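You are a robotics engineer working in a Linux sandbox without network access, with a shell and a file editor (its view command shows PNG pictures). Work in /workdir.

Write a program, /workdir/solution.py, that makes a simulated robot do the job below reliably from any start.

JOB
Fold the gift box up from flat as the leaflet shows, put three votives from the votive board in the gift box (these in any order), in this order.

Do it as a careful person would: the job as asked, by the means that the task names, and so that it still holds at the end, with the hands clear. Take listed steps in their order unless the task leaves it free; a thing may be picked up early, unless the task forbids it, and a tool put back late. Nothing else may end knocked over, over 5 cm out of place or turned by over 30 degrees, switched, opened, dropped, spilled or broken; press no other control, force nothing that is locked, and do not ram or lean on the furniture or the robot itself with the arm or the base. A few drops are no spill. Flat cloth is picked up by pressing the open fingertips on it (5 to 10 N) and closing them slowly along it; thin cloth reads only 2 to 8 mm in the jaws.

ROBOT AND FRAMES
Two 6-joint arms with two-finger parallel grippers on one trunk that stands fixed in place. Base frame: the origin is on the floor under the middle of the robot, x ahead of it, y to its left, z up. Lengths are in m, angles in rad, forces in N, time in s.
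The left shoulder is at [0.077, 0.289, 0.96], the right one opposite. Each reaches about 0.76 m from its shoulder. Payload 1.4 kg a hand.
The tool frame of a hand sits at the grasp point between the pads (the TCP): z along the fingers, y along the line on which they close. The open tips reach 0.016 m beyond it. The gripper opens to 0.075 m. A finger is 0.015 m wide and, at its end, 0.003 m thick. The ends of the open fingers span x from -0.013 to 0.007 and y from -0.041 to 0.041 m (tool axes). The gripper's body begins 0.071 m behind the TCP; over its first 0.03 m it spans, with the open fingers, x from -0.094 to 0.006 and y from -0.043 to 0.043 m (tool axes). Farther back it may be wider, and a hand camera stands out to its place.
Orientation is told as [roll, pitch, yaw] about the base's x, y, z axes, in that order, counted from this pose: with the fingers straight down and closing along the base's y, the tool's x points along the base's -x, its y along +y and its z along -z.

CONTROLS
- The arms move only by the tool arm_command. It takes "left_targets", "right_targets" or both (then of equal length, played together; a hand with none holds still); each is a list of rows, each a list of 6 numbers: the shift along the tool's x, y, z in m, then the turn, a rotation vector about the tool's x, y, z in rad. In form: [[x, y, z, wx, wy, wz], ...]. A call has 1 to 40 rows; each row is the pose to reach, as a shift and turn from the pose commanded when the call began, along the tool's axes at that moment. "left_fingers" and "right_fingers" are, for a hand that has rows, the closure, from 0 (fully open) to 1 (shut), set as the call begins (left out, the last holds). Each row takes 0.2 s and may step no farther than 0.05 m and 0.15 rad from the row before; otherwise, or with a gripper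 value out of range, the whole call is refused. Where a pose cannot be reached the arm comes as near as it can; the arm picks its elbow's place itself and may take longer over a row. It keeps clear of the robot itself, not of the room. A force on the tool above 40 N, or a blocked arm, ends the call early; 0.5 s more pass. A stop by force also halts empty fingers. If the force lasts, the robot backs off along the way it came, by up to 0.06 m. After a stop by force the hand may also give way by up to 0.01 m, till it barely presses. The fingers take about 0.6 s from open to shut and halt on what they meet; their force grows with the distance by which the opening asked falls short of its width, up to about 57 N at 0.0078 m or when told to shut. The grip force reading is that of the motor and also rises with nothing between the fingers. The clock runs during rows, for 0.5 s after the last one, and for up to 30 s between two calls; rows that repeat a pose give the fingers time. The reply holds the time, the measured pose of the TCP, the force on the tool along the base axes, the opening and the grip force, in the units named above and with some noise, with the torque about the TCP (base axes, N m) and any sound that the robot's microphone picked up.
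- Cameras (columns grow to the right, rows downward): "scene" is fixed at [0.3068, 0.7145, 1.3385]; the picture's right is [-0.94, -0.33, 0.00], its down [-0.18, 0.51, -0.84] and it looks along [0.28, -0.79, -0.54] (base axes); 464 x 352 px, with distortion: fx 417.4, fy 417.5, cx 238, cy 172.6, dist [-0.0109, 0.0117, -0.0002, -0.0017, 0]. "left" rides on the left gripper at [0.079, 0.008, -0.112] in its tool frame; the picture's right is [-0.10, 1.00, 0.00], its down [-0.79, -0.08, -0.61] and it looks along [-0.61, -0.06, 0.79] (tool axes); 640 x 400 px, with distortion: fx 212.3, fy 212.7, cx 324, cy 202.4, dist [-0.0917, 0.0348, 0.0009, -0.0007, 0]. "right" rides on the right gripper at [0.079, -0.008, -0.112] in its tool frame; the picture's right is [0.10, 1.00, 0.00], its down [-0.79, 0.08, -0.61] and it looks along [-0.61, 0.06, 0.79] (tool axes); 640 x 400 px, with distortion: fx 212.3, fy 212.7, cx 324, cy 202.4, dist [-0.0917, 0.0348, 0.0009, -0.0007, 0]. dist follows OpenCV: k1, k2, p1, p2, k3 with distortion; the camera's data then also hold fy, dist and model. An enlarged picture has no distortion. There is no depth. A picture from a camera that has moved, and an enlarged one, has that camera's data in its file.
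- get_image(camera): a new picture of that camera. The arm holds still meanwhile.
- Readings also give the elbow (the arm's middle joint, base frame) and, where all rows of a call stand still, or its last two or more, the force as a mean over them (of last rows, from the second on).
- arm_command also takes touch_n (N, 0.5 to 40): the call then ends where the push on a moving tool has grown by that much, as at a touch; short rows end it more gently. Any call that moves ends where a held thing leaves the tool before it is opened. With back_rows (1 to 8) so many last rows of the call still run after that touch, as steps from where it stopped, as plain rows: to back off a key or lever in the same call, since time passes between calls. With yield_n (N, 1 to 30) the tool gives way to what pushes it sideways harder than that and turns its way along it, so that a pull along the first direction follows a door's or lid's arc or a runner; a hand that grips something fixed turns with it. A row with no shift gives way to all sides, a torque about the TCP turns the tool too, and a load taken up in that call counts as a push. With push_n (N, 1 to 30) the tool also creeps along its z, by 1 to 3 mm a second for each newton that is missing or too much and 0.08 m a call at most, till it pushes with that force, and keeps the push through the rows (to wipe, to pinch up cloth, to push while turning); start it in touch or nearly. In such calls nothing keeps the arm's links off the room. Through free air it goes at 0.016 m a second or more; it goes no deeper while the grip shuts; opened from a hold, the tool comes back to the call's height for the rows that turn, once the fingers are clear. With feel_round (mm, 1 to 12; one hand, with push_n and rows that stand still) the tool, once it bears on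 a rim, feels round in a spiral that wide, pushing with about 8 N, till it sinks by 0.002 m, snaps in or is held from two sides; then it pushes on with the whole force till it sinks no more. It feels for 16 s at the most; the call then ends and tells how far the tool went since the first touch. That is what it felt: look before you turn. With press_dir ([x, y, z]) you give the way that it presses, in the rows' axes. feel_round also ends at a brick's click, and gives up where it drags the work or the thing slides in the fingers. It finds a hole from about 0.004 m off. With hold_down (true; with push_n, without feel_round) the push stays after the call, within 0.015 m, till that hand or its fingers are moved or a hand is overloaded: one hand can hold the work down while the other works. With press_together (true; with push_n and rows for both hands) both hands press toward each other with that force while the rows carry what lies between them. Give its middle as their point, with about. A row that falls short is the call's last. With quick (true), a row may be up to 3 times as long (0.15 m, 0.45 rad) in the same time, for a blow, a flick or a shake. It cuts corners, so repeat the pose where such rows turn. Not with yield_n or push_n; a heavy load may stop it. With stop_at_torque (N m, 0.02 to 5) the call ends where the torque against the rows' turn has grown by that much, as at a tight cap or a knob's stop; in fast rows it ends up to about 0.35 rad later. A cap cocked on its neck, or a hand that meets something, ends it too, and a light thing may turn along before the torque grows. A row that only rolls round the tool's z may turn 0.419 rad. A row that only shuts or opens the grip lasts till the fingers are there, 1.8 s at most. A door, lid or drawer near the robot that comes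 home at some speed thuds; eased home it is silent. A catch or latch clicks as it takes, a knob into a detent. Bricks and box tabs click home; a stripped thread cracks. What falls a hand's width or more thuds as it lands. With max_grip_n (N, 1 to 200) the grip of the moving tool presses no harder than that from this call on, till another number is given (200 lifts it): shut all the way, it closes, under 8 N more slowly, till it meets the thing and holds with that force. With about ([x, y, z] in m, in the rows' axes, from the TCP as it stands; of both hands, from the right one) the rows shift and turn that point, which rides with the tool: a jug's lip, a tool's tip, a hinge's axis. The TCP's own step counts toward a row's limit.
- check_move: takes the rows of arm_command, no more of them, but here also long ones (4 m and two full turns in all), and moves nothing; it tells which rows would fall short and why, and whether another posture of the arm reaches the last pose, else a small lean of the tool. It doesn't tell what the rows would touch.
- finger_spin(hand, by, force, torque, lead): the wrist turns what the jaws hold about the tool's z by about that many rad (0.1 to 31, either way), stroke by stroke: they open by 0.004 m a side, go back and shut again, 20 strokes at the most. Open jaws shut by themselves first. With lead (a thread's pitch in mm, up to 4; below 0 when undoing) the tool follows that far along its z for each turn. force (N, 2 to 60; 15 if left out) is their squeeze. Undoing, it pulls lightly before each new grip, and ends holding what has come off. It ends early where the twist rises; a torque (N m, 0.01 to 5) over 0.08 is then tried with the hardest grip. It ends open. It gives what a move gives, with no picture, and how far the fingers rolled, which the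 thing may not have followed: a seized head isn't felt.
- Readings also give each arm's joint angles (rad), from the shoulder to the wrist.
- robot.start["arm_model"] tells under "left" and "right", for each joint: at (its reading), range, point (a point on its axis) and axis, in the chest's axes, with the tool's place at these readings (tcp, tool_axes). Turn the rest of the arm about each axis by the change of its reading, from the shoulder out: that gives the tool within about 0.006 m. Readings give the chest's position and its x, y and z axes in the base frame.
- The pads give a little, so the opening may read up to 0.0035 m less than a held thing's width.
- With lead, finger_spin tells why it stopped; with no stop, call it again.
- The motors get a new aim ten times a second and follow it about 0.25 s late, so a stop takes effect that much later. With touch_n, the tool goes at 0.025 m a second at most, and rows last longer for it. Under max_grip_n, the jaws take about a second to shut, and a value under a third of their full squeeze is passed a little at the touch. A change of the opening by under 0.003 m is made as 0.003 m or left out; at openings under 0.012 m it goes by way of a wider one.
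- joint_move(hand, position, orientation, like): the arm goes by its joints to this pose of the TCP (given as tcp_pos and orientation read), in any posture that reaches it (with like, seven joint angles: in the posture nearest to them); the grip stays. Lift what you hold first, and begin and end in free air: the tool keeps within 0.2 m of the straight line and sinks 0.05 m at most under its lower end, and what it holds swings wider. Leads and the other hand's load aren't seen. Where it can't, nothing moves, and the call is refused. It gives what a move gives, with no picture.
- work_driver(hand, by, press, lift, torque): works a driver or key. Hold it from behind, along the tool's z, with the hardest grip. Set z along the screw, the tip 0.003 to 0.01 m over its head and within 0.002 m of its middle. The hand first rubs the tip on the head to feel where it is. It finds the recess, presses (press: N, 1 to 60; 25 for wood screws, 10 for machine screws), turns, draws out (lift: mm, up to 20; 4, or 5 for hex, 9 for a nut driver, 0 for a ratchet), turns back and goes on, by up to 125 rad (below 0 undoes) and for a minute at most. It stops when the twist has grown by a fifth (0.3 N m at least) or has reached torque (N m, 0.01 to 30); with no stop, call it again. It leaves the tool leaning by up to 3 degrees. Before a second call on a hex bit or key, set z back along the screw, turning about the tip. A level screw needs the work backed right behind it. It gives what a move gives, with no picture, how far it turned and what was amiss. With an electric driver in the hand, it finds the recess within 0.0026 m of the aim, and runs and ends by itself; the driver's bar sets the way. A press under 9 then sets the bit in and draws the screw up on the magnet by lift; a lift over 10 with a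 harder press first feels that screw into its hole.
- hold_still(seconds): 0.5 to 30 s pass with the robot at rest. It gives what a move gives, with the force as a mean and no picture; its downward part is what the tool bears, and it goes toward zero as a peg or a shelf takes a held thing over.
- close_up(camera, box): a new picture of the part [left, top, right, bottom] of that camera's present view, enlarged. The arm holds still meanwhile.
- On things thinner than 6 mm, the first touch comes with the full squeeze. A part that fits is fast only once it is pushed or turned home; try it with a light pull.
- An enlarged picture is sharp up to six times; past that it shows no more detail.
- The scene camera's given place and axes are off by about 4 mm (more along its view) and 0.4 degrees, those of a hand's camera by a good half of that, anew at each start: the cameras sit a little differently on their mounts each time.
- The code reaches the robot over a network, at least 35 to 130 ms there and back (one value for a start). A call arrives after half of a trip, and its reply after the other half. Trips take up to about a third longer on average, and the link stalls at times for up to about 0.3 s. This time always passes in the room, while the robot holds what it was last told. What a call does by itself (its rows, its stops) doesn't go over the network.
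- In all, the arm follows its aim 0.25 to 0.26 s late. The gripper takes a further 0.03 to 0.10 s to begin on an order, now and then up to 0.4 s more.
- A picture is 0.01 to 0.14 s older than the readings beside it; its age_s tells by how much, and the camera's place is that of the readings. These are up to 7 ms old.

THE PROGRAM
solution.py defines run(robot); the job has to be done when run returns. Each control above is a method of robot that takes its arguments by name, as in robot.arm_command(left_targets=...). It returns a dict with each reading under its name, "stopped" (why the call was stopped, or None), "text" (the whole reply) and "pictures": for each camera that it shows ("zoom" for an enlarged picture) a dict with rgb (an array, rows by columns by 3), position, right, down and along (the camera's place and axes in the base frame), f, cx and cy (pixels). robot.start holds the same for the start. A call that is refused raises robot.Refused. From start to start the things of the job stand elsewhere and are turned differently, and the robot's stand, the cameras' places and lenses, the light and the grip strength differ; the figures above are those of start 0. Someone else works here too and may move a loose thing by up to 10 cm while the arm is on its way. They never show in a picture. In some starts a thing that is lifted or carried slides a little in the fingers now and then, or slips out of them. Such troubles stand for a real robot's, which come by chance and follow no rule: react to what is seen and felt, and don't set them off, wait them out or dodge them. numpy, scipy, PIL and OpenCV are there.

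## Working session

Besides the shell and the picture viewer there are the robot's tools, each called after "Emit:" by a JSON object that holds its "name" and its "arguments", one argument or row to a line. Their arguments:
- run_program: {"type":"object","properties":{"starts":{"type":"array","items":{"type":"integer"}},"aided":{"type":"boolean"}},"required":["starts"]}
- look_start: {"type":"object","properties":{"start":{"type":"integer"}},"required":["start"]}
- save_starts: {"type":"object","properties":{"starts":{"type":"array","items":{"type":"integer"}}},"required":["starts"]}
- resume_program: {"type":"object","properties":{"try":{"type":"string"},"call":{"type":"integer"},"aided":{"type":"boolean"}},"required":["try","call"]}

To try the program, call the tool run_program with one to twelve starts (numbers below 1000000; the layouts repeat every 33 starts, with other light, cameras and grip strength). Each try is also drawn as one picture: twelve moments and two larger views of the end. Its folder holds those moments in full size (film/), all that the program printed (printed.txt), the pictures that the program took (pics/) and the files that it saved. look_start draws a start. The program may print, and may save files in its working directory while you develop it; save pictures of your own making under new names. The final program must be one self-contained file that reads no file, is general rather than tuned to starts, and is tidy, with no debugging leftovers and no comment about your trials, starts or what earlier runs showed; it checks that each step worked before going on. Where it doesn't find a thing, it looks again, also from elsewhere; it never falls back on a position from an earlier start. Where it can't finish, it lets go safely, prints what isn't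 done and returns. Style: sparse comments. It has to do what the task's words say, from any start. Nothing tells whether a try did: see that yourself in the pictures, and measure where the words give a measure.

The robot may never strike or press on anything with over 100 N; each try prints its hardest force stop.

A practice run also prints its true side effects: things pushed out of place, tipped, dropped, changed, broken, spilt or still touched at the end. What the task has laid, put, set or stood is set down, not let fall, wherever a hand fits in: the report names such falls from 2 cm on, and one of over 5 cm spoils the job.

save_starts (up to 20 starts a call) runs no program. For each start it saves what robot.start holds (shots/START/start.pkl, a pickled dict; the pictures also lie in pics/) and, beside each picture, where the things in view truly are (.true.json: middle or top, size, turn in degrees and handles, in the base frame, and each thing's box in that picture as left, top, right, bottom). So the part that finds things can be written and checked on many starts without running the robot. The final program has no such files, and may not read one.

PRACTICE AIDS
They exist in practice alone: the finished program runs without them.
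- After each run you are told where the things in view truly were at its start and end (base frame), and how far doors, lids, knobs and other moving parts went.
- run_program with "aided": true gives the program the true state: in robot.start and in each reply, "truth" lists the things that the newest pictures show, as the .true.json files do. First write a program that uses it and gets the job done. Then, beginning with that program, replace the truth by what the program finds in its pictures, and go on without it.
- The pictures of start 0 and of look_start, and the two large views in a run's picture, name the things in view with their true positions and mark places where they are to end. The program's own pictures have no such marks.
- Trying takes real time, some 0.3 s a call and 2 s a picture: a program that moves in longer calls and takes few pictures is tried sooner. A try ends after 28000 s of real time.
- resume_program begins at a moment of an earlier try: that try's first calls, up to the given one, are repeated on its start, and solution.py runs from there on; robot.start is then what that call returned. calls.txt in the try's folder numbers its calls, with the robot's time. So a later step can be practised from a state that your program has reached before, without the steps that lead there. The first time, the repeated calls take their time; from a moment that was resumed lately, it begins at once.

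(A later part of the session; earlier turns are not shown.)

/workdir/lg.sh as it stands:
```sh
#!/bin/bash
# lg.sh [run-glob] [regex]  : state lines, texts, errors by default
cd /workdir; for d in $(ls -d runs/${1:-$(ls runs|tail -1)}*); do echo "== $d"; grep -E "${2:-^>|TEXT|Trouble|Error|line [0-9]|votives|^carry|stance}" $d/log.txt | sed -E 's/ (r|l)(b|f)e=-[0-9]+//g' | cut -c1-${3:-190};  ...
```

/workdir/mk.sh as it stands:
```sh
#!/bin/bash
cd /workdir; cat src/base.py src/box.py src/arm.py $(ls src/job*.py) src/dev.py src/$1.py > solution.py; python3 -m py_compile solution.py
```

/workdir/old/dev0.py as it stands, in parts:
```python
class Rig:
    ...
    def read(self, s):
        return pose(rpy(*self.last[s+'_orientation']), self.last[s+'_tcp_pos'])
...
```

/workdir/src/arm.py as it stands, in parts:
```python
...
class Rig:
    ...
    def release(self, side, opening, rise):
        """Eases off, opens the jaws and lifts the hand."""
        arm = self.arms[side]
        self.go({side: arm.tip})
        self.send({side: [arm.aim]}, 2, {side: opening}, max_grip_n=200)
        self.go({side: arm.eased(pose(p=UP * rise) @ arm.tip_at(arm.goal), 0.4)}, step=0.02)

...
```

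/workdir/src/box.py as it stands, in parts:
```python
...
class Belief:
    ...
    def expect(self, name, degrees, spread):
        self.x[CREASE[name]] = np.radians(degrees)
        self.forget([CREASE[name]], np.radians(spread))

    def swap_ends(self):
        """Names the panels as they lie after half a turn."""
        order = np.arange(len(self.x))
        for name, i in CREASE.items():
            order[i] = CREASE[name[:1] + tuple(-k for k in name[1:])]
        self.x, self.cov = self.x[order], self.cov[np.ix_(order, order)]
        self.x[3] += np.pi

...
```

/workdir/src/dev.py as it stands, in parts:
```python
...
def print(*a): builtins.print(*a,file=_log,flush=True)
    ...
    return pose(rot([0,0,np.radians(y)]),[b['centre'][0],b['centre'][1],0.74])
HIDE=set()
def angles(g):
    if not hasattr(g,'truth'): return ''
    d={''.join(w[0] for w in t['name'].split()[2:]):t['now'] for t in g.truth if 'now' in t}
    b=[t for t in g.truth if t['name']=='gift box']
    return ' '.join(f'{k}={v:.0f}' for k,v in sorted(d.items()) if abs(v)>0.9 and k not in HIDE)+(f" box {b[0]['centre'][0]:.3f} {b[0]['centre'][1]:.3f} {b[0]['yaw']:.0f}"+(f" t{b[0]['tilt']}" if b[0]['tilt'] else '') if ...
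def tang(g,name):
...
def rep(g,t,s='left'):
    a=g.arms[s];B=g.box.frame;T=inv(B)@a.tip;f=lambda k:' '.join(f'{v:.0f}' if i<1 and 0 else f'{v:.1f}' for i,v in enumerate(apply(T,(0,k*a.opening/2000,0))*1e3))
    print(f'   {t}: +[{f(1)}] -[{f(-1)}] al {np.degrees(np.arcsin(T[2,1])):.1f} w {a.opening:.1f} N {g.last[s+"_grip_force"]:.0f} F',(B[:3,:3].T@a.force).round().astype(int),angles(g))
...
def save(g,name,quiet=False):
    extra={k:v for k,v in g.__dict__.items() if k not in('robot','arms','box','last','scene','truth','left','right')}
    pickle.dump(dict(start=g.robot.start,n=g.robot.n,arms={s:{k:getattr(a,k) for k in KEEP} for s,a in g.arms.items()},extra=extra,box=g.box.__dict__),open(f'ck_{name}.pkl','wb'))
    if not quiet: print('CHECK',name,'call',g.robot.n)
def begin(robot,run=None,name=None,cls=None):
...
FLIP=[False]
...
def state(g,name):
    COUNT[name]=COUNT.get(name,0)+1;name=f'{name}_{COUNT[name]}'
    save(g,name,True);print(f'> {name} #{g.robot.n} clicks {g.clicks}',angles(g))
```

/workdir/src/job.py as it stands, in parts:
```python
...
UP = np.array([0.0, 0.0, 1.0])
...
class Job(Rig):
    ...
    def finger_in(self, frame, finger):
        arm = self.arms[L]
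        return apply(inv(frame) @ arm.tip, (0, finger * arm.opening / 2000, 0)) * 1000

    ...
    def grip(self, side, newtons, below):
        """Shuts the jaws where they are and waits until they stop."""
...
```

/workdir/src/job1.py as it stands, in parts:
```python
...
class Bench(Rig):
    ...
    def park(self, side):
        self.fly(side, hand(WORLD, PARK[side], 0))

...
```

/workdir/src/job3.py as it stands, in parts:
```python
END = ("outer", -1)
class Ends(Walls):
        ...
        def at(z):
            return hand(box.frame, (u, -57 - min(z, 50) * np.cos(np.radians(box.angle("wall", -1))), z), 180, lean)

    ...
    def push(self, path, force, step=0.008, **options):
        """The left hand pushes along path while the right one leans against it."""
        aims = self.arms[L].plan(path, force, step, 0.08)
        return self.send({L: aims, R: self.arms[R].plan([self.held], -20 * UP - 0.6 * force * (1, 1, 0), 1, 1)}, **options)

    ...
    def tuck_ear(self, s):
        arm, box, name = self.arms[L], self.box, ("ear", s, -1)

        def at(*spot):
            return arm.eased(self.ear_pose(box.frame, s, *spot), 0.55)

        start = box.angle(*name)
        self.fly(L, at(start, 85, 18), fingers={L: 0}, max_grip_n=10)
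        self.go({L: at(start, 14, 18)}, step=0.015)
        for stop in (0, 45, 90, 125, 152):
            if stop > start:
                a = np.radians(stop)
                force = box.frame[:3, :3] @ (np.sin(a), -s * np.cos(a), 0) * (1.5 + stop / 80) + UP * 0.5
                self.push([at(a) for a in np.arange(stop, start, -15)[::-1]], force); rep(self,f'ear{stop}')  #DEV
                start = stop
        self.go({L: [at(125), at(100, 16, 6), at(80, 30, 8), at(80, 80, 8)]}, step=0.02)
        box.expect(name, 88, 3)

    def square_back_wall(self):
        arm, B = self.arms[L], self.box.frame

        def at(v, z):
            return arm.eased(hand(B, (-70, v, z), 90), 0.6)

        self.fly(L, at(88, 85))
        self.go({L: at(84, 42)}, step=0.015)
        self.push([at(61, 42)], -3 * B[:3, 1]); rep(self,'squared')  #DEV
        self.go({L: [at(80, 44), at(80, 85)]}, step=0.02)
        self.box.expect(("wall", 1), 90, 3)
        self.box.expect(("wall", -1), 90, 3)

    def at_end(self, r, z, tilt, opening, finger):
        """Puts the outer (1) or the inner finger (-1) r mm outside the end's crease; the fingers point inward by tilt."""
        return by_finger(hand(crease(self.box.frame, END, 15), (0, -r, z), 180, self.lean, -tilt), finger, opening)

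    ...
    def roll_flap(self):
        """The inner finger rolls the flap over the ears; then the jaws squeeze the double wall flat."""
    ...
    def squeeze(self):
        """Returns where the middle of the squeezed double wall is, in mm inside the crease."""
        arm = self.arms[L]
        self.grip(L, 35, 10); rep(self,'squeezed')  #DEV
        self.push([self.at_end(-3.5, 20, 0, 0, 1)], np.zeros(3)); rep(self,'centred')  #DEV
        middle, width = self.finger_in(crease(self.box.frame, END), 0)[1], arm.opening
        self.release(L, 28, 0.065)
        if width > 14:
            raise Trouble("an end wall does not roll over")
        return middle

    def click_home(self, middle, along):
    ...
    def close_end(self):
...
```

Emit:
{"name": "resume_program", "arguments": {
  "try": "071_start12",
  "call": 244,
  "aided": true
}}

```text
start 12: the program ran to its end; ended at 470 s after 77 calls; force stops 0; side effects: fair box front is still touched; picture: runs/073_start12/film.png
truly, at the start (base frame, m): gift box middle [0.442, 0.194, 0.741], turned -88.0 degrees; votive middle [0.404, -0.104, 0.769], turned -88.0 degrees; gift box inside top [0.446, 0.194, 0.743], turned -88.0 degrees; votive middle [0.578, -0.098, 0.769], turned -88.0 degrees; votive middle [0.491, -0.101, 0.769], turned -88.0 degrees; gift box front wall middle [0.359, 0.191, 0.741], turned to -0.0 degrees (shut 90.0, open 0.0); gift box right front ear middle [0.365, 0.066, 0.741], turned to -0.0 degrees (shut 90.0, open 0.0); gift box left front ear middle [0.355, 0.315, 0.741], turned to -0.0 degrees (shut 90.0, open 0.0); gift box right outer wall middle [0.447, 0.064, 0.741], turned to 0.0 degrees (shut 90.0, open 0.0); gift box right wall top middle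 [0.449, 0.034, 0.741], turned to -0.0 degrees (shut 90.0, open 0.0); gift box left outer wall middle [0.436, 0.324, 0.741], turned to 0.0 degrees (shut 90.0, open 0.0); gift box right inner wall middle [0.45, 0.005, 0.741], turned to -0.0 degrees (shut 90.0, open 0.0); gift box left wall top middle [0.435, 0.354, 0.741], turned to -0.0 degrees (shut 90.0, open 0.0); gift box back wall middle [0.525, 0.198, 0.741], turned to -0.0 degrees (shut 90.0, open 0.0); gift box left inner wall middle [0.434, 0.383, 0.741], turned to -0.0 degrees (shut 90.0, open 0.0); gift box right back ear middle [0.529, 0.073, 0.741], turned to -0.0 degrees (shut 90.0, open 0.0)
truly, at the end (base frame, m): gift box middle [0.4, 0.158, 0.742], turned -88.0 degrees; votive middle [0.404, -0.104, 0.769], turned -88.0 degrees; gift box inside top [0.404, 0.158, 0.743], turned -88.0 degrees; votive middle [0.578, -0.098, 0.769], turned -88.0 degrees; votive middle [0.491, -0.101, 0.769], turned -88.0 degrees; gift box left inner wall middle [0.396, 0.266, 0.796], turned to 55.3 degrees (shut 90.0, open 0.0); gift box front wall middle [0.343, 0.156, 0.768], turned to 89.4 degrees (shut 90.0, open 0.0); gift box right front ear middle [0.346, 0.031, 0.767], turned to -5.8 degrees (shut 90.0, open 0.0); gift box left wall top middle [0.395, 0.293, 0.787], turned to 57.8 degrees (shut 90.0, open 0.0); gift box left front ear middle [0.364, 0.257, 0.767], turned to 89.2 degrees (shut 90.0, open 0.0); gift box left outer wall middle [0.395, 0.278, 0.763], turned to 52.0 degrees (shut 90.0, open 0.0); gift box left back ear middle [0.429, 0.26, 0.768], turned to 87.6 degrees (shut 90.0, open 0.0); gift box right outer wall middle [0.406, 0.028, 0.743], turned to 2.4 degrees (shut 90.0, open 0.0);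 gift box right wall top middle [0.407, -0.002, 0.744], turned to 0.8 degrees (shut 90.0, open 0.0); gift box back wall middle [0.458, 0.16, 0.768], turned to 88.0 degrees (shut 90.0, open 0.0); gift box right back ear middle [0.472, 0.038, 0.766], turned to -21.4 degrees (shut 90.0, open 0.0)
truly, parts that move: gift box front wall turns from 90 (shut) to 0 (open) degrees: -0 at the start, -0 to 92.4 on the way, 89.4 at the end; gift box right front ear turns from 90 (shut) to 0 (open) degrees: -0 at the start, -5.8 to -0 on the way, -5.8 at the end; gift box left front ear turns from 90 (shut) to 0 (open) degrees: -0 at the start, -5.8 to 172 on the way, 89.2 at the end; gift box right outer wall turns from 90 (shut) to 0 (open) degrees: 0 at the start, 0 to 2.4 on the way, 2.4 at the end; gift box right wall top turns from 90 (shut) to 0 (open) degrees: -0 at the start, -0 to 0.8 on the way, 0.8 at the end; gift box left outer wall turns from 90 (shut) to 0 (open) degrees: 0 at the start, 0 to 90.6 on the way, 52 at the end; gift box right inner wall turns from 90 (shut) to 0 (open) degrees: -0 at the start, -0 to 0.5 on the way, 0.5 at the end; gift box left wall top turns from 90 (shut) to 0 (open) degrees: -0 at the start, -0 to 100.1 on the way, 57.8 at the end
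```

```bash
cd /workdir; ./lg.sh 073 . | grep -v look | tail -n +5
```

```text
   held: +[54.6 -62.9 11.2] -[54.6 -60.5 11.2] al -0.1 w 2.4 N 31 F [-1  0 21] bw=87 fw=90 box 0.398 0.160 -88
> held_1 #267 clicks 0 bw=87 fw=90 box 0.398 0.160 -88
   ear0: +[-139.0 -53.0 16.3] -[-139.0 -53.0 16.3] al -17.7 w 0.0 N 41 F [ 2 -3  0] bw=87 fw=90 lfe=9 box 0.398 0.160 -88
   ear45: +[-128.9 -25.2 16.5] -[-128.9 -25.2 16.5] al -12.9 w 0.0 N 41 F [ 1 -3  0] bw=87 fw=90 lfe=57 box 0.398 0.160 -88
   ear90: +[-96.1 -14.1 17.7] -[-96.1 -14.1 17.7] al -0.8 w 0.0 N 41 F [-1 -2  1] bw=87 fw=90 lfe=103 box 0.398 0.160 -88
   ear125: +[-71.7 -30.6 17.7] -[-71.7 -30.6 17.7] al 10.6 w 0.0 N 41 F [ 0 -2  1] bw=87 fw=90 lfe=144 box 0.398 0.160 -88
   ear152: +[-60.2 -49.2 17.3] -[-60.2 -49.2 17.3] al 16.9 w 0.0 N 41 F [-1 -1 -1] bw=87 fw=90 lfe=172 box 0.398 0.160 -88
   ear0: +[-140.4 49.7 9.1] -[-140.4 49.7 9.1] al 0.0 w 0.0 N 40 F [ 0  4 -2] bw=88 fw=90 lbe=22 lfe=91 box 0.398 0.160 -88
   ear45: +[-126.2 18.3 10.8] -[-126.2 18.3 10.8] al 1.1 w 0.0 N 41 F [-1  3 -1] bw=87 fw=90 lbe=66 lfe=91 box 0.398 0.160 -88
   ear90: +[-95.0 10.0 12.8] -[-95.0 10.0 12.8] al 1.0 w 0.0 N 41 F [-2  2 -1] bw=85 fw=90 lbe=105 lfe=91 box 0.398 0.160 -88
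   ear125: +[-72.2 29.9 17.7] -[-72.2 29.9 17.7] al -10.7 w 0.0 N 40 F [-1  1 -1] bw=82 fw=90 lbe=139 lfe=91 box 0.398 0.160 -88
   ear152: +[-58.5 52.9 22.9] -[-58.5 52.9 22.9] al -18.1 w 0.0 N 41 F [-1  1 -1] bw=78 fw=90 lbe=170 lfe=91 box 0.398 0.160 -88
   squared: +[-71.2 59.7 38.1] -[-71.2 59.7 38.1] al 0.1 w 0.0 N 41 F [0 6 0] bw=92 fw=92 lbe=88 lfe=91 box 0.398 0.160 -88 t3
> ears_1 #287 clicks 0 bw=88 fw=90 lbe=88 lfe=91 box 0.398 0.160 -88
   lifted: +[53.3 -60.8 46.4] -[53.3 -58.4 46.4] al -0.1 w 2.4 N 32 F [ 0 -1 -1] bw=88 fw=79 lbe=88 lfe=91 row=1 box 0.392 0.157 -88 t12
   under: +[-200.8 -16.3 4.3] -[-140.1 -16.0 39.3] al -30.0 w 70.1 N 0 F [-1  0 -2] bw=88 fw=79 lbe=88 lfe=91 row=1 box 0.392 0.158 -88 t12
   landed: +[53.1 -62.0 12.4] -[53.1 -59.6 12.4] al -0.1 w 2.4 N 32 F [ 1  1 21] bw=88 fw=90 lbe=88 lfe=91 liw=4 low=8 lwt=4 row=2 box 0.400 0.158 -88
   raised: +[-104.4 -15.6 89.0] -[-43.5 -15.4 123.7] al -29.7 w 70.1 N 0 F [-2  2  0] bw=88 fw=90 lbe=89 lfe=91 liw=6 low=82 lwt=7 row=2 box 0.400 0.158 -88
   off: +[-255.7 -13.4 86.0] -[-195.1 -13.7 121.2] al -30.1 w 70.1 N 0 F [ 2 -1  0] bw=88 fw=90 lfe=91 liw=1 low=38 lwt=1 row=2 box 0.400 0.158 -88
> flap_1 #300 clicks 0 bw=88 fw=90 lfe=91 liw=1 low=38 lwt=1 row=2 box 0.400 0.158 -88
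   upright: +[-139.6 -19.1 53.3] -[-102.2 -18.6 76.1] al -31.3 w 43.9 N 0 F [-1  2  0] bw=88 fw=90 lbe=90 lfe=91 liw=3 low=89 lwt=3 row=2 box 0.400 0.158 -88
   c2_5: +[-130.6 -18.8 54.5] -[-92.7 -18.5 76.3] al -29.9 w 43.7 N 0 F [-4  2  0] bw=88 fw=90 lbe=90 lfe=91 liw=10 low=90 lwt=15 row=2 box 0.400 0.158 -88
   c2_15: +[-126.7 -18.9 53.4] -[-88.8 -18.6 75.2] al -29.9 w 43.7 N 0 F [-5  1  0] bw=88 fw=90 lbe=90 lfe=91 liw=11 low=91 lwt=24 row=2 box 0.400 0.158 -88
   c2_30: +[-122.5 -18.3 51.0] -[-84.5 -18.0 72.5] al -29.5 w 43.7 N 0 F [-4  1  1] bw=88 fw=90 lbe=90 lfe=91 liw=11 low=90 lwt=35 row=2 box 0.400 0.158 -88
   c2_45: +[-119.0 -18.1 46.2] -[-80.5 -18.0 67.9] al -29.5 w 44.2 N 0 F [-1  0  4] bw=88 fw=90 lbe=90 lfe=91 liw=11 low=90 lwt=49 row=2 box 0.400 0.158 -88
   c2_60: +[-116.0 -18.2 38.6] -[-77.4 -18.0 60.2] al -29.3 w 44.2 N 1 F [-1  0  4] bw=88 fw=90 lbe=90 lfe=91 liw=11 low=90 lwt=69 row=2 box 0.400 0.158 -88
   c2_75: +[-115.9 -17.7 31.0] -[-77.1 -17.9 52.2] al -28.6 w 44.2 N 1 F [0 0 4] bw=88 fw=90 lbe=90 lfe=91 liw=10 low=90 lwt=89 row=2 box 0.400 0.158 -88
   c2_90: +[-116.2 -17.6 25.7] -[-77.1 -17.6 46.8] al -28.3 w 44.4 N 1 F [-1  0  6] bw=88 fw=90 lbe=90 lfe=91 liw=13 low=90 lwt=100 row=2 box 0.400 0.158 -88
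   c2_100: +[-116.5 -17.9 24.7] -[-77.4 -17.7 45.8] al -28.3 w 44.4 N 2 F [0 0 7] bw=88 fw=90 lbe=90 lfe=90 liw=15 low=90 lwt=100 row=2 box 0.400 0.158 -88
   c3_47: +[-105.7 -18.1 27.6] -[-71.4 -18.3 40.1] al -20.1 w 36.5 N 1 F [1 2 3] bw=88 fw=90 lbe=90 lfe=90 liw=22 low=90 lwt=100 row=2 box 0.400 0.158 -88
   c3_44: +[-101.1 -18.4 29.8] -[-72.7 -18.5 34.7] al -9.7 w 28.8 N 1 F [ 0 -1  1] bw=88 fw=90 lbe=90 lfe=90 liw=36 low=90 lwt=100 row=2 box 0.400 0.158 -88
   c3_36: +[-100.5 -18.5 29.3] -[-74.5 -18.5 32.4] al -6.8 w 26.2 N 2 F [-1 -3  5] bw=88 fw=90 lbe=90 lfe=90 liw=42 low=90 lwt=100 row=2 box 0.400 0.158 -88
   c3_27: +[-100.8 -17.9 24.0] -[-74.7 -18.0 26.2] al -4.7 w 26.2 N 2 F [-1 -1  4] bw=88 fw=90 lbe=90 lfe=90 liw=49 low=90 lwt=100 row=2 box 0.400 0.158 -88
   c3_18: +[-99.7 -17.3 20.7] -[-76.9 -17.4 21.2] al -1.3 w 22.8 N 4 F [-2 -4  8] bw=88 fw=90 lbe=90 lfe=90 liw=58 low=90 lwt=100 row=2 box 0.400 0.158 -88
   squeezed: +[-99.7 -17.3 20.6] -[-78.1 -17.2 20.9] al -0.9 w 21.6 N 29 F [-2 -4  7] bw=88 fw=89 lbe=90 lfe=90 liw=60 low=90 lwt=98 row=2 box 0.400 0.158 -88
   centred: +[-102.5 -17.5 21.5] -[-86.4 -17.5 21.9] al -1.4 w 16.1 N 23 F [-1  3  2] bw=88 fw=89 lbe=90 lfe=90 liw=90 low=90 lwt=78 row=2 box 0.400 0.158 -88
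Traceback (most recent call last):
  File "solution.py", line 1543, in run
    g.close_end()
    ~~~~~~~~~~~^^
  File "solution.py", line 1439, in close_end
    middle = self.roll_flap(); state(self,'rolled')  #DEV
  File "solution.py", line 1393, in roll_flap
    return self.squeeze()
           ~~~~~~~~~~~~^^
  File "solution.py", line 1403, in squeeze
    raise Trouble("an end wall does not roll over")
<run_path>.Trouble: an end wall does not roll over
```

```bash
cd /workdir; python3 - <<'E'
s=open('src/job3.py').read()
s=s.replace("""        self.grip(L, 35, 10); rep(self,'squeezed')  #DEV
        self.push([self.at_end(-3.5, 20, 0, 0, 1)], np.zeros(3)); rep(self,'centred')  #DEV
""","""        for z, up in ((21, 1), (25, 3), (22, 0)):
            self.push([self.at_end(-7, z, 0, 0, 1)], up * UP)
            self.grip(L, 45, 10); rep(self,'squeezed')  #DEV
            if arm.opening < 11:
                break
        self.push([self.at_end(-4, z, 0, 0, 1)], np.zeros(3)); rep(self,'centred')  #DEV
""")
s=s.replace("self.push([at(61, 42)], -3 * B[:3, 1])","self.push([at(62, 42)], -1.5 * B[:3, 1])")
s=s.replace("(0, 45, 90, 125, 152)","(0, 45, 90, 125, 149)")
open('src/job3.py','w').write(s)
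E
cat > src/e1.py <<'E'
def run(robot):
    g=begin(robot,'073','flap_1');box=g.box
    try:
        middle=g.roll_flap();state(g,'rolled')
        for along in (0, 28, -28):
            if g.clicks < 2: g.click_home(middle, along)
        for name, degrees in ((END, 90), (("top", -1), 90), (("inner", -1), 90), (("wall", -1), 90), (("wall", 1), 90)):
            box.expect(name, degrees, 1)
        g.park(L);g.release(R,32,.08);g.park(R);state(g,'end')
        g.box.swap_ends();FLIP[0]=True
        g.close_end()
    except Exception:
        import traceback;print(traceback.format_exc()[-900:])
E
./mk.sh e1
```

```text
(no output)
```

Emit:
{"name": "resume_program", "arguments": {
  "try": "073_start12",
  "call": 300,
  "aided": true
}}

```text
start 12: the program ran to its end; ended at 700 s after 160 calls; force stops 0; side effects: fair box back is still touched; fair box left inner is still touched; picture: runs/074_start12/film.png
truly, at the start (base frame, m): gift box middle [0.442, 0.194, 0.741], turned -88.0 degrees; votive middle [0.404, -0.104, 0.769], turned -88.0 degrees; gift box inside top [0.446, 0.194, 0.743], turned -88.0 degrees; votive middle [0.578, -0.098, 0.769], turned -88.0 degrees; votive middle [0.491, -0.101, 0.769], turned -88.0 degrees; gift box front wall middle [0.359, 0.191, 0.741], turned to -0.0 degrees (shut 90.0, open 0.0); gift box right front ear middle [0.365, 0.066, 0.741], turned to -0.0 degrees (shut 90.0, open 0.0); gift box left front ear middle [0.355, 0.315, 0.741], turned to -0.0 degrees (shut 90.0, open 0.0); gift box right outer wall middle [0.447, 0.064, 0.741], turned to 0.0 degrees (shut 90.0, open 0.0); gift box right wall top middle [0.449, 0.034, 0.741], turned to -0.0 degrees (shut 90.0, open 0.0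); gift box left outer wall middle [0.436, 0.324, 0.741], turned to 0.0 degrees (shut 90.0, open 0.0); gift box right inner wall middle [0.45, 0.005, 0.741], turned to -0.0 degrees (shut 90.0, open 0.0); gift box left wall top middle [0.435, 0.354, 0.741], turned to -0.0 degrees (shut 90.0, open 0.0); gift box back wall middle [0.525, 0.198, 0.741], turned to -0.0 degrees (shut 90.0, open 0.0); gift box left inner wall middle [0.434, 0.383, 0.741], turned to -0.0 degrees (shut 90.0, open 0.0); gift box right back ear middle [0.529, 0.073, 0.741], turned to -0.0 degrees (shut 90.0, open 0.0)
truly, at the end (base frame, m): gift box middle [0.409, 0.162, 0.741], turned 93.0 degrees; votive middle [0.404, -0.104, 0.769], turned -88.0 degrees; gift box inside top [0.405, 0.161, 0.743], turned 93.0 degrees; votive middle [0.578, -0.098, 0.769], turned -88.0 degrees; votive middle [0.491, -0.101, 0.769], turned -88.0 degrees; gift box right inner wall middle [0.404, 0.271, 0.797], turned to 62.0 degrees (shut 90.0, open 0.0); gift box left back ear middle [0.38, 0.059, 0.769], turned to 88.2 degrees (shut 90.0, open 0.0); gift box back wall middle [0.351, 0.159, 0.768], turned to 85.5 degrees (shut 90.0, open 0.0); gift box right wall top middle [0.403, 0.297, 0.786], turned to 50.4 degrees (shut 90.0, open 0.0); gift box left inner wall middle [0.413, 0.078, 0.785], turned to 68.7 degrees (shut 90.0, open 0.0); gift box right front ear middle [0.438, 0.264, 0.768], turned to 87.1 degrees (shut 90.0, open 0.0); gift box left outer wall middle [0.414, 0.054, 0.768], turned to 81.5 degrees (shut 90.0, open 0.0); gift box right outer wall middle [0.404, 0.281, 0.762], turned to 51.5 degrees (shut 90.0, open 0.0); gift box left wall top middle [0.415, 0.053, 0.796], turned to 59.4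 degrees (shut 90.0, open 0.0); gift box right back ear middle [0.371, 0.26, 0.769], turned to 89.5 degrees (shut 90.0, open 0.0); gift box left front ear middle [0.448, 0.063, 0.768], turned to 88.3 degrees (shut 90.0, open 0.0)
truly, parts that move: gift box front wall turns from 90 (shut) to 0 (open) degrees: -0 at the start, -0 to 92.4 on the way, 84.2 at the end; gift box right front ear turns from 90 (shut) to 0 (open) degrees: -0 at the start, -5.8 to 170 on the way, 87.1 at the end; gift box left front ear turns from 90 (shut) to 0 (open) degrees: -0 at the start, -5.8 to 172 on the way, 88.3 at the end; gift box right outer wall turns from 90 (shut) to 0 (open) degrees: 0 at the start, -5.2 to 91.3 on the way, 51.5 at the end; gift box right wall top turns from 90 (shut) to 0 (open) degrees: -0 at the start, -0 to 97.2 on the way, 50.4 at the end; gift box left outer wall turns from 90 (shut) to 0 (open) degrees: 0 at the start, 0 to 90.6 on the way, 81.5 at the end; gift box right inner wall turns from 90 (shut) to 0 (open) degrees: -0 at the start, -0 to 110.2 on the way, 62 at the end; gift box left wall top turns from 90 (shut) to 0 (open) degrees: -0 at the start, -0 to 100.1 on the way, 59.4 at the end
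```

```bash
cd /workdir; ./lg.sh 074 . | grep -vE 'c2_|c3_|ear[0-9]' | cut -c1-170
```

```text
== runs/074_start12
   upright: +[-139.6 -19.3 53.1] -[-102.2 -18.8 75.9] al -31.3 w 43.9 N 0 F [-2  3 -1] bw=88 fw=90 lbe=90 lfe=91 liw=3 low=89 lwt=3 row=2 box 0.400 0.158 -88
   squeezed: +[-101.3 -17.4 22.6] -[-92.7 -17.4 22.6] al -0.1 w 8.6 N 40 F [ 0 -1  0] bw=87 fw=89 lbe=90 lfe=90 liw=108 low=90 lwt=72 row=2 box 0.400 0.158 -88
   centred: +[-102.2 -17.3 22.5] -[-93.6 -17.3 22.5] al -0.1 w 8.6 N 39 F [1 2 2] bw=87 fw=89 lbe=90 lfe=90 liw=108 low=90 lwt=72 row=2 box 0.400 0.158 -88
> rolled_1 #321 clicks 0 bw=87 fw=89 lbe=90 lfe=90 liw=109 low=90 lwt=70 row=2 box 0.400 0.158 -88
   top8: +[-97.8 -0.2 57.4] -[-97.8 -0.2 57.4] al 0.1 w 0.0 N 0 F [ 0  1 13] bw=87 fw=89 lbe=90 lfe=90 liw=108 low=90 lwt=70 row=2 box 0.400 0.158 -88
   top15: +[-97.1 -0.7 56.5] -[-97.1 -0.7 56.5] al -0.2 w 0.0 N 0 F [ 0  0 18] bw=87 fw=89 lbe=90 lfe=90 liw=107 low=90 lwt=70 row=2 box 0.400 0.158 -88
   top22: +[-97.9 -2.6 55.5] -[-97.9 -2.6 55.5] al -0.4 w 0.0 N 0 F [ 0  0 26] bw=87 fw=89 lbe=90 lfe=90 liw=107 low=90 lwt=71 row=2 box 0.400 0.158 -88
   top8: +[-97.4 -28.6 57.2] -[-97.4 -28.6 57.2] al -0.2 w 0.0 N 0 F [ 0 -1 11] bw=87 fw=89 lbe=90 lfe=90 liw=106 low=90 lwt=71 row=2 box 0.400 0.158 -88
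   top15: +[-97.0 -29.3 56.6] -[-97.0 -29.3 56.6] al -0.2 w 0.0 N 0 F [ 1  0 21] bw=87 fw=89 lbe=90 lfe=90 liw=106 low=90 lwt=71 row=2 box 0.400 0.158 -88
   top22: +[-98.1 -31.5 55.2] -[-98.1 -31.5 55.2] al -0.6 w 0.0 N 0 F [ 0  0 26] bw=87 fw=89 lbe=90 lfe=90 liw=106 low=90 lwt=71 row=2 box 0.400 0.158 -88
   top8: +[-97.0 27.7 58.2] -[-97.0 27.7 58.2] al 0.1 w 0.0 N 0 F [ 0 -2 12] bw=87 fw=89 lbe=90 lfe=90 liw=106 low=90 lwt=71 row=2 box 0.400 0.158 -88
   top15: +[-96.6 27.1 57.6] -[-96.6 27.1 57.6] al 0.1 w 0.0 N 0 F [ 2  0 20] bw=87 fw=89 lbe=90 lfe=90 liw=105 low=90 lwt=71 row=2 box 0.400 0.158 -88
   top22: +[-96.9 25.2 56.2] -[-96.9 25.2 56.2] al -0.3 w 0.0 N 0 F [ 1  0 25] bw=87 fw=89 lbe=90 lfe=90 liw=105 low=90 lwt=71 row=2 box 0.400 0.158 -88
> end_1 #351 clicks 0 bw=87 fw=89 lbe=90 lfe=90 liw=106 low=90 lwt=70 box 0.400 0.158 -88
carry -1 [ 0.    -0.058  0.036] [ 0.05  0.   -1.  ] 16 16 [ 0.407  0.16  -1.536]
   carried: +[-0.4 -56.8 35.8] -[-0.4 -59.2 35.8] al 0.7 w 2.4 N 23 F [0 1 2] bw=89 fw=87 lbe=90 lfe=90 liw=104 low=90 lwt=70 box 0.401 0.163 91
  look#362 l 93 s0.00 0.413 0.157 0.746 -88.6 w-=91 e--=-23 e-+=88~3 w+=90 e+-=-14 e++=88~3 o+=90 t+=90 i+=90 | T bw=89 fw=87 lbe=90 lfe=90 liw=104 low=90 lwt=70 box 0.40
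  look#364 l 193 s0.04 0.410 0.165 0.747 -88.6 w-=91 e--=-23 e-+=88~3 w+=91 e+-=-14 e++=88~3 o+=89 t+=90 i+=90 | T bw=89 fw=87 lbe=90 liw=104 low=90 lwt=70 box 0.401 0.16
end stance 0 (50, 18, 33)
  look#367 r 132 s0.01 0.409 0.165 0.746 -88.7 w-=92 e--=-23 e-+=88~3 w+=91 e+-=-13 e++=88~3 o+=90 t+=90 i+=90 | T bw=89 fw=87 lbe=90 lfe=90 liw=104 low=90 lwt=70 box 0.4
   held: +[53.1 -61.1 13.1] -[53.0 -58.7 13.1] al 0.3 w 2.4 N 31 F [ 1  0 18] bw=89 fw=82 lbe=89 lfe=88 liw=75 low=85 lwt=60 box 0.402 0.163 91
> held_1 #372 clicks 0 bw=89 fw=82 lbe=89 lfe=88 liw=75 low=85 lwt=60 box 0.402 0.163 91
   squared: +[-72.0 64.1 33.9] -[-72.0 64.1 33.9] al 0.4 w 0.0 N 20 F [ 0  6 -1] bw=90 fw=90 lbe=89 lfe=89 liw=76 low=84 lwt=60 rbe=89 rfe=87 box 0.401 0.164 92
> ears_1 #392 clicks 0 bw=90 fw=90 lbe=89 lfe=89 liw=76 low=84 lwt=60 rbe=89 rfe=87 box 0.401 0.164 92
   lifted: +[49.7 -57.5 51.0] -[49.7 -55.1 51.0] al -0.0 w 2.4 N 31 F [-1  1 -2] bw=87 lbe=89 lfe=89 liw=74 low=83 lwt=59 rbe=89 rfe=87 box 0.398 0.167 92 t6
   under: +[-201.4 -14.0 5.5] -[-140.7 -13.7 40.6] al -30.0 w 70.1 N 0 F [-1  1  0] bw=85 lbe=88 lfe=88 liw=70 low=82 lwt=59 rbe=89 rfe=87 row=-4 box 0.397 0.162 91 t8
   landed: +[57.3 -55.2 12.4] -[57.2 -52.6 12.5] al -3.1 w 2.6 N 32 F [ 3 -5 20] bw=85 lbe=88 lfe=88 liw=70 low=82 lwt=58 rbe=89 rfe=87 riw=3 row=7 rwt=4 box 0.407 0.162 
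   raised: +[-104.7 -15.1 87.0] -[-43.6 -14.8 121.7] al -29.6 w 70.3 N 0 F [-2  3 -1] bw=85 lbe=88 lfe=88 liw=70 low=82 lwt=58 rbe=89 rfe=89 riw=5 row=86 rwt=6 box 0.407 
  look#407 l 84 s0.04 0.414 0.165 0.747 -87.7 w-=90~3 e--=88~3 e-+=88~3 w+=88~3 e+-=88~3 e++=88~3 o-=41~15 o+=90 t+=90 i+=90 | T bw=85 fw=84 lbe=88 lfe=88 liw=70 low=82 l
   off: +[-248.4 -10.0 87.7] -[-187.6 -11.1 122.5] al -29.8 w 70.1 N 0 F [ 1 -2  0] bw=85 fw=84 lbe=88 lfe=88 liw=70 low=82 lwt=58 rbe=89 riw=1 row=40 rwt=1 box 0.407 0.1
> flap_1 #407 clicks 0 bw=85 fw=84 lbe=88 lfe=88 liw=70 low=82 lwt=58 rbe=89 riw=1 row=40 rwt=1 box 0.407 0.162 93
   upright: +[-140.1 -18.1 53.6] -[-102.3 -17.8 76.5] al -31.2 w 44.2 N 0 F [-2  3  0] bw=85 lbe=88 lfe=88 liw=70 low=82 lwt=58 rbe=89 rfe=89 riw=2 row=89 rwt=3 box 0.407
   squeezed: +[-99.4 -17.2 21.2] -[-90.8 -17.1 21.2] al -0.3 w 8.6 N 39 F [-1  2  1] bw=85 lbe=88 lfe=88 liw=69 low=82 lwt=59 rbe=90 rfe=90 riw=110 row=90 rwt=70 box 0.40
   centred: +[-100.1 -17.5 20.7] -[-91.5 -17.4 20.7] al -0.3 w 8.6 N 40 F [0 3 4] bw=85 lbe=88 lfe=88 liw=69 low=82 lwt=59 rbe=90 rfe=90 riw=110 row=90 rwt=70 box 0.408 0
> rolled_2 #428 clicks 0 bw=85 lbe=88 lfe=88 liw=69 low=82 lwt=59 rbe=89 rfe=86 riw=61 row=52 rwt=56 box 0.409 0.163 93
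   top8: +[-93.3 -7.2 55.5] -[-93.3 -7.2 55.5] al -1.2 w 0.0 N 41 F [ 1  0 16] bw=85 lbe=88 lfe=88 liw=69 low=82 lwt=59 rbe=89 rfe=88 riw=69 row=53 rwt=51 box 0.409 0.161
   top15: +[-90.0 -7.7 54.3] -[-90.0 -7.7 54.3] al -1.3 w 0.0 N 41 F [ 2 -1 24] bw=85 lbe=88 lfe=88 liw=69 low=82 lwt=59 rbe=94 rfe=95 riw=73 row=57 rwt=47 box 0.409 0.16
   top22: +[-90.9 -11.9 49.5] -[-90.9 -11.9 49.5] al -2.3 w 0.0 N 41 F [ 1 -1 28] bw=86 lbe=88 lfe=88 liw=69 low=82 lwt=59 rbe=95 rfe=96 riw=73 row=58 rwt=47 box 0.409 0.
   top8: +[-92.1 -35.1 54.7] -[-92.1 -35.1 54.7] al -1.2 w 0.0 N 41 F [ 1  0 17] bw=85 lbe=88 lfe=88 liw=69 low=82 lwt=59 rbe=92 rfe=90 riw=70 row=54 rwt=51 box 0.409 0.1
   top15: +[-91.7 -35.4 54.0] -[-91.7 -35.4 54.0] al -1.4 w 0.0 N 41 F [ 1 -1 23] bw=86 lbe=88 lfe=88 liw=69 low=82 lwt=59 rbe=94 rfe=92 riw=72 row=54 rwt=49 box 0.409 0.
   top22: +[-92.5 -39.7 50.0] -[-92.5 -39.7 50.0] al -2.2 w 0.0 N 41 F [ 1 -1 28] bw=86 lbe=88 lfe=88 liw=69 low=82 lwt=59 rbe=94 rfe=92 riw=75 row=55 rwt=46 box 0.409 0.
   top8: +[-93.6 21.7 55.7] -[-93.6 21.7 55.7] al -1.1 w 0.0 N 41 F [ 1  0 15] bw=85 lbe=88 lfe=88 liw=69 low=82 lwt=59 rbe=91 rfe=89 riw=68 row=52 rwt=53 box 0.409 0.162
   top15: +[-91.7 21.0 55.0] -[-91.7 21.0 55.0] al -1.2 w 0.0 N 40 F [ 1 -1 24] bw=86 lbe=88 lfe=88 liw=69 low=82 lwt=59 rbe=93 rfe=91 riw=73 row=53 rwt=48 box 0.409 0.16
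   top22: +[-92.6 17.4 50.4] -[-92.6 17.4 50.4] al -2.0 w 0.0 N 41 F [ 1  0 28] bw=86 lbe=88 lfe=88 liw=69 low=82 lwt=59 rbe=94 rfe=91 riw=75 row=54 rwt=46 box 0.409 0.16
Traceback (most recent call last):
  File "solution.py", line 1553, in run
    g.close_end()
    ~~~~~~~~~~~^^
  File "solution.py", line 1448, in close_end
    raise Trouble("an end wall does not click home")
<run_path>.Trouble: an end wall does not click home
```

```bash
cd /workdir
sed -i "s/f'{k}={v:.0f}' for k,v/f'{k}={v:.{PREC[0]}f}' for k,v/; s/^HIDE=set()/HIDE=set();PREC=[0]/" src/dev.py
cat > src/e1.py <<'E'
def run(robot):
    g=begin(robot,'073','flap_1');box=g.box;arm=g.arms[L];HIDE.update('bw fw lbe lfe row'.split());PREC[0]=1
    def squeeze():
        g.push([g.at_end(-7, 24, 0, 0, 1)], UP)
        g.grip(L,45,10);rep(g,'sq')
        g.push([g.at_end(-5, 24, 0, 0, 1)], 0*UP);state(g,'sq')
        for N in (8,12,18):
            g.grip(L,N,10);rep(g,f'N{N}')
            z=g.finger_in(box.frame,0)[2]
            for P in (10,16,22,28):
                g.push([g.at_end(-5, z, 0, 0, 1)], -P*UP);rep(g,f'P{P}')
                if g.finger_in(box.frame,0)[2]<z-8: break
            z=g.finger_in(box.frame,0)[2]
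            g.push([g.at_end(-5, z, 0, 0, 1)], 0*UP);rep(g,'rel')
            if z<10: break
        g.release(L,28,.065);state(g,'open')
        return 5
    g.squeeze=squeeze
    g.roll_flap()
    g.click_home(5,0)
E
sed -i "s/if k not in('robot','arms'/if not callable(v) and k not in('robot','arms'/" src/dev.py; ./mk.sh e1
```

```text
(no output)
```

Emit:
{"name": "resume_program", "arguments": {
  "try": "073_start12",
  "call": 300,
  "aided": true
}}

```text
start 12: the program ran to its end; ended at 486 s after 35 calls; force stops 0; side effects: fair box front is still touched; picture: runs/075_start12/film.png
truly, at the start (base frame, m): gift box middle [0.442, 0.194, 0.741], turned -88.0 degrees; votive middle [0.404, -0.104, 0.769], turned -88.0 degrees; gift box inside top [0.446, 0.194, 0.743], turned -88.0 degrees; votive middle [0.578, -0.098, 0.769], turned -88.0 degrees; votive middle [0.491, -0.101, 0.769], turned -88.0 degrees; gift box front wall middle [0.359, 0.191, 0.741], turned to -0.0 degrees (shut 90.0, open 0.0); gift box right front ear middle [0.365, 0.066, 0.741], turned to -0.0 degrees (shut 90.0, open 0.0); gift box left front ear middle [0.355, 0.315, 0.741], turned to -0.0 degrees (shut 90.0, open 0.0); gift box right outer wall middle [0.447, 0.064, 0.741], turned to 0.0 degrees (shut 90.0, open 0.0); gift box right wall top middle [0.449, 0.034, 0.741], turned to -0.0 degrees (shut 90.0, open 0.0); gift box left outer wall middle [0.436, 0.324, 0.741], turned to 0.0 degrees (shut 90.0, open 0.0); gift box right inner wall middle [0.45, 0.005, 0.741], turned to -0.0 degrees (shut 90.0, open 0.0); gift box left wall top middle [0.435, 0.354, 0.741], turned to -0.0 degrees (shut 90.0, open 0.0); gift box back wall middle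 [0.525, 0.198, 0.741], turned to -0.0 degrees (shut 90.0, open 0.0); gift box left inner wall middle [0.434, 0.383, 0.741], turned to -0.0 degrees (shut 90.0, open 0.0); gift box right back ear middle [0.529, 0.073, 0.741], turned to -0.0 degrees (shut 90.0, open 0.0)
truly, at the end (base frame, m): gift box middle [0.4, 0.158, 0.742], turned -88.0 degrees; votive middle [0.404, -0.104, 0.769], turned -88.0 degrees; gift box inside top [0.404, 0.158, 0.743], turned -88.0 degrees; votive middle [0.578, -0.098, 0.769], turned -88.0 degrees; votive middle [0.491, -0.101, 0.769], turned -88.0 degrees; gift box left wall top middle [0.396, 0.258, 0.795], turned to 88.7 degrees (shut 90.0, open 0.0); gift box front wall middle [0.343, 0.156, 0.768], turned to 89.2 degrees (shut 90.0, open 0.0); gift box right front ear middle [0.346, 0.031, 0.767], turned to -5.8 degrees (shut 90.0, open 0.0); gift box left inner wall middle [0.396, 0.254, 0.769], turned to 90.5 degrees (shut 90.0, open 0.0); gift box left outer wall middle [0.396, 0.262, 0.768], turned to 89.4 degrees (shut 90.0, open 0.0); gift box left front ear middle [0.364, 0.257, 0.767], turned to 89.5 degrees (shut 90.0, open 0.0); gift box left back ear middle [0.429, 0.259, 0.768], turned to 89.5 degrees (shut 90.0, open 0.0); gift box right outer wall middle [0.406, 0.028, 0.743], turned to 2.4 degrees (shut 90.0, open 0.0); gift box right wall top middle [0.407, -0.002, 0.744], turned to 0.8 degrees (shut 90.0, open 0.0); gift box back wall middle [0.458, 0.16, 0.768], turned to 88.0 degrees (shut 90.0, open 0.0); gift box right back ear middle [0.472, 0.038, 0.766], turned to -21.4 degrees (shut 90.0, open 0.0)
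truly, parts that move: gift box front wall turns from 90 (shut) to 0 (open) degrees: -0 at the start, -0 to 89.8 on the way, 89.2 at the end; gift box right front ear turns from 90 (shut) to 0 (open) degrees: -0 at the start, -5.8 to -0 on the way, -5.8 at the end; gift box left front ear turns from 90 (shut) to 0 (open) degrees: -0 at the start, -0 to 90.7 on the way, 89.5 at the end; gift box right outer wall turns from 90 (shut) to 0 (open) degrees: 0 at the start, 0 to 2.4 on the way, 2.4 at the end; gift box right wall top turns from 90 (shut) to 0 (open) degrees: -0 at the start, -0 to 0.8 on the way, 0.8 at the end; gift box left outer wall turns from 90 (shut) to 0 (open) degrees: 0 at the start, 0 to 90.6 on the way, 89.4 at the end; gift box right inner wall turns from 90 (shut) to 0 (open) degrees: -0 at the start, -0 to 0.5 on the way, 0.5 at the end; gift box left wall top turns from 90 (shut) to 0 (open) degrees: -0 at the start, -0 to 100.1 on the way, 88.7 at the end
```

```bash
cd /workdir; ./lg.sh 075 . | grep -vE 'c2_|c3_|ear[0-9]' | cut -c1-170
```

```text
== runs/075_start12
   upright: +[-139.2 -19.2 53.4] -[-101.7 -18.8 76.2] al -31.3 w 43.9 N 0 F [-2  3 -1] liw=2.6 low=89.7 lwt=3.1.4.8 box 0.400 0.158 -88
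   sq: +[-101.0 -17.4 23.1] -[-92.4 -17.4 23.1] al -0.2 w 8.6 N 42 F [1 0 0] liw=108.9 low=89.9 lwt=71.3.4.8 box 0.400 0.158 -88
> sq_1 #318 clicks 0 liw=108.9 low=89.9 lwt=71.3.4.8 box 0.400 0.158 -88
   N8: +[-102.2 -17.0 23.0] -[-93.1 -17.1 23.0] al -0.2 w 9.1 N 11 F [1 1 0] liw=108.8 low=89.9 lwt=71.3.4.8 box 0.400 0.158 -88
   P10: +[-102.3 -16.9 21.2] -[-92.9 -16.9 21.2] al -0.1 w 9.4 N 11 F [ 1 -2 10] liw=102.0 low=89.7 lwt=78.4.4.8 box 0.400 0.158 -88
  TEXT heard: click, click
   P16: +[-102.9 -16.7 16.3] -[-93.3 -16.8 16.3] al 0.0 w 9.6 N 12 F [ 1 -2 12] liw=100.2 low=89.6 lwt=80.2.4.8 box 0.400 0.158 -88
   P22: +[-102.9 -16.4 8.0] -[-93.3 -16.5 8.0] al 0.0 w 9.6 N 12 F [ 2 -1 12] liw=99.6 low=89.6 lwt=80.8.4.8 box 0.400 0.158 -88
   rel: +[-101.9 -16.0 7.1] -[-92.8 -16.0 7.1] al 0.0 w 9.1 N 10 F [1 2 6] liw=99.6 low=89.6 lwt=80.8.4.8 box 0.400 0.158 -88
> open_1 #326 clicks 2 liw=98.2 low=89.5 lwt=80.9.4.8 box 0.400 0.158 -88
   top8: +[-98.0 -1.0 56.4] -[-98.0 -1.0 56.4] al -0.0 w 0.0 N 26 F [ 1  0 13] liw=97.7 low=89.5 lwt=81.4.4.8 box 0.400 0.158 -88
   top15: +[-97.2 -1.6 55.2] -[-97.2 -1.6 55.2] al -0.2 w 0.0 N 26 F [ 0  1 18] liw=91.7 low=89.5 lwt=88.8.4.8 box 0.400 0.158 -88
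   top22: +[-97.5 -3.4 54.2] -[-97.5 -3.4 54.2] al -0.4 w 0.0 N 26 F [ 0 -1 26] liw=90.5 low=89.5 lwt=90.0.4.8 box 0.400 0.158 -88
```

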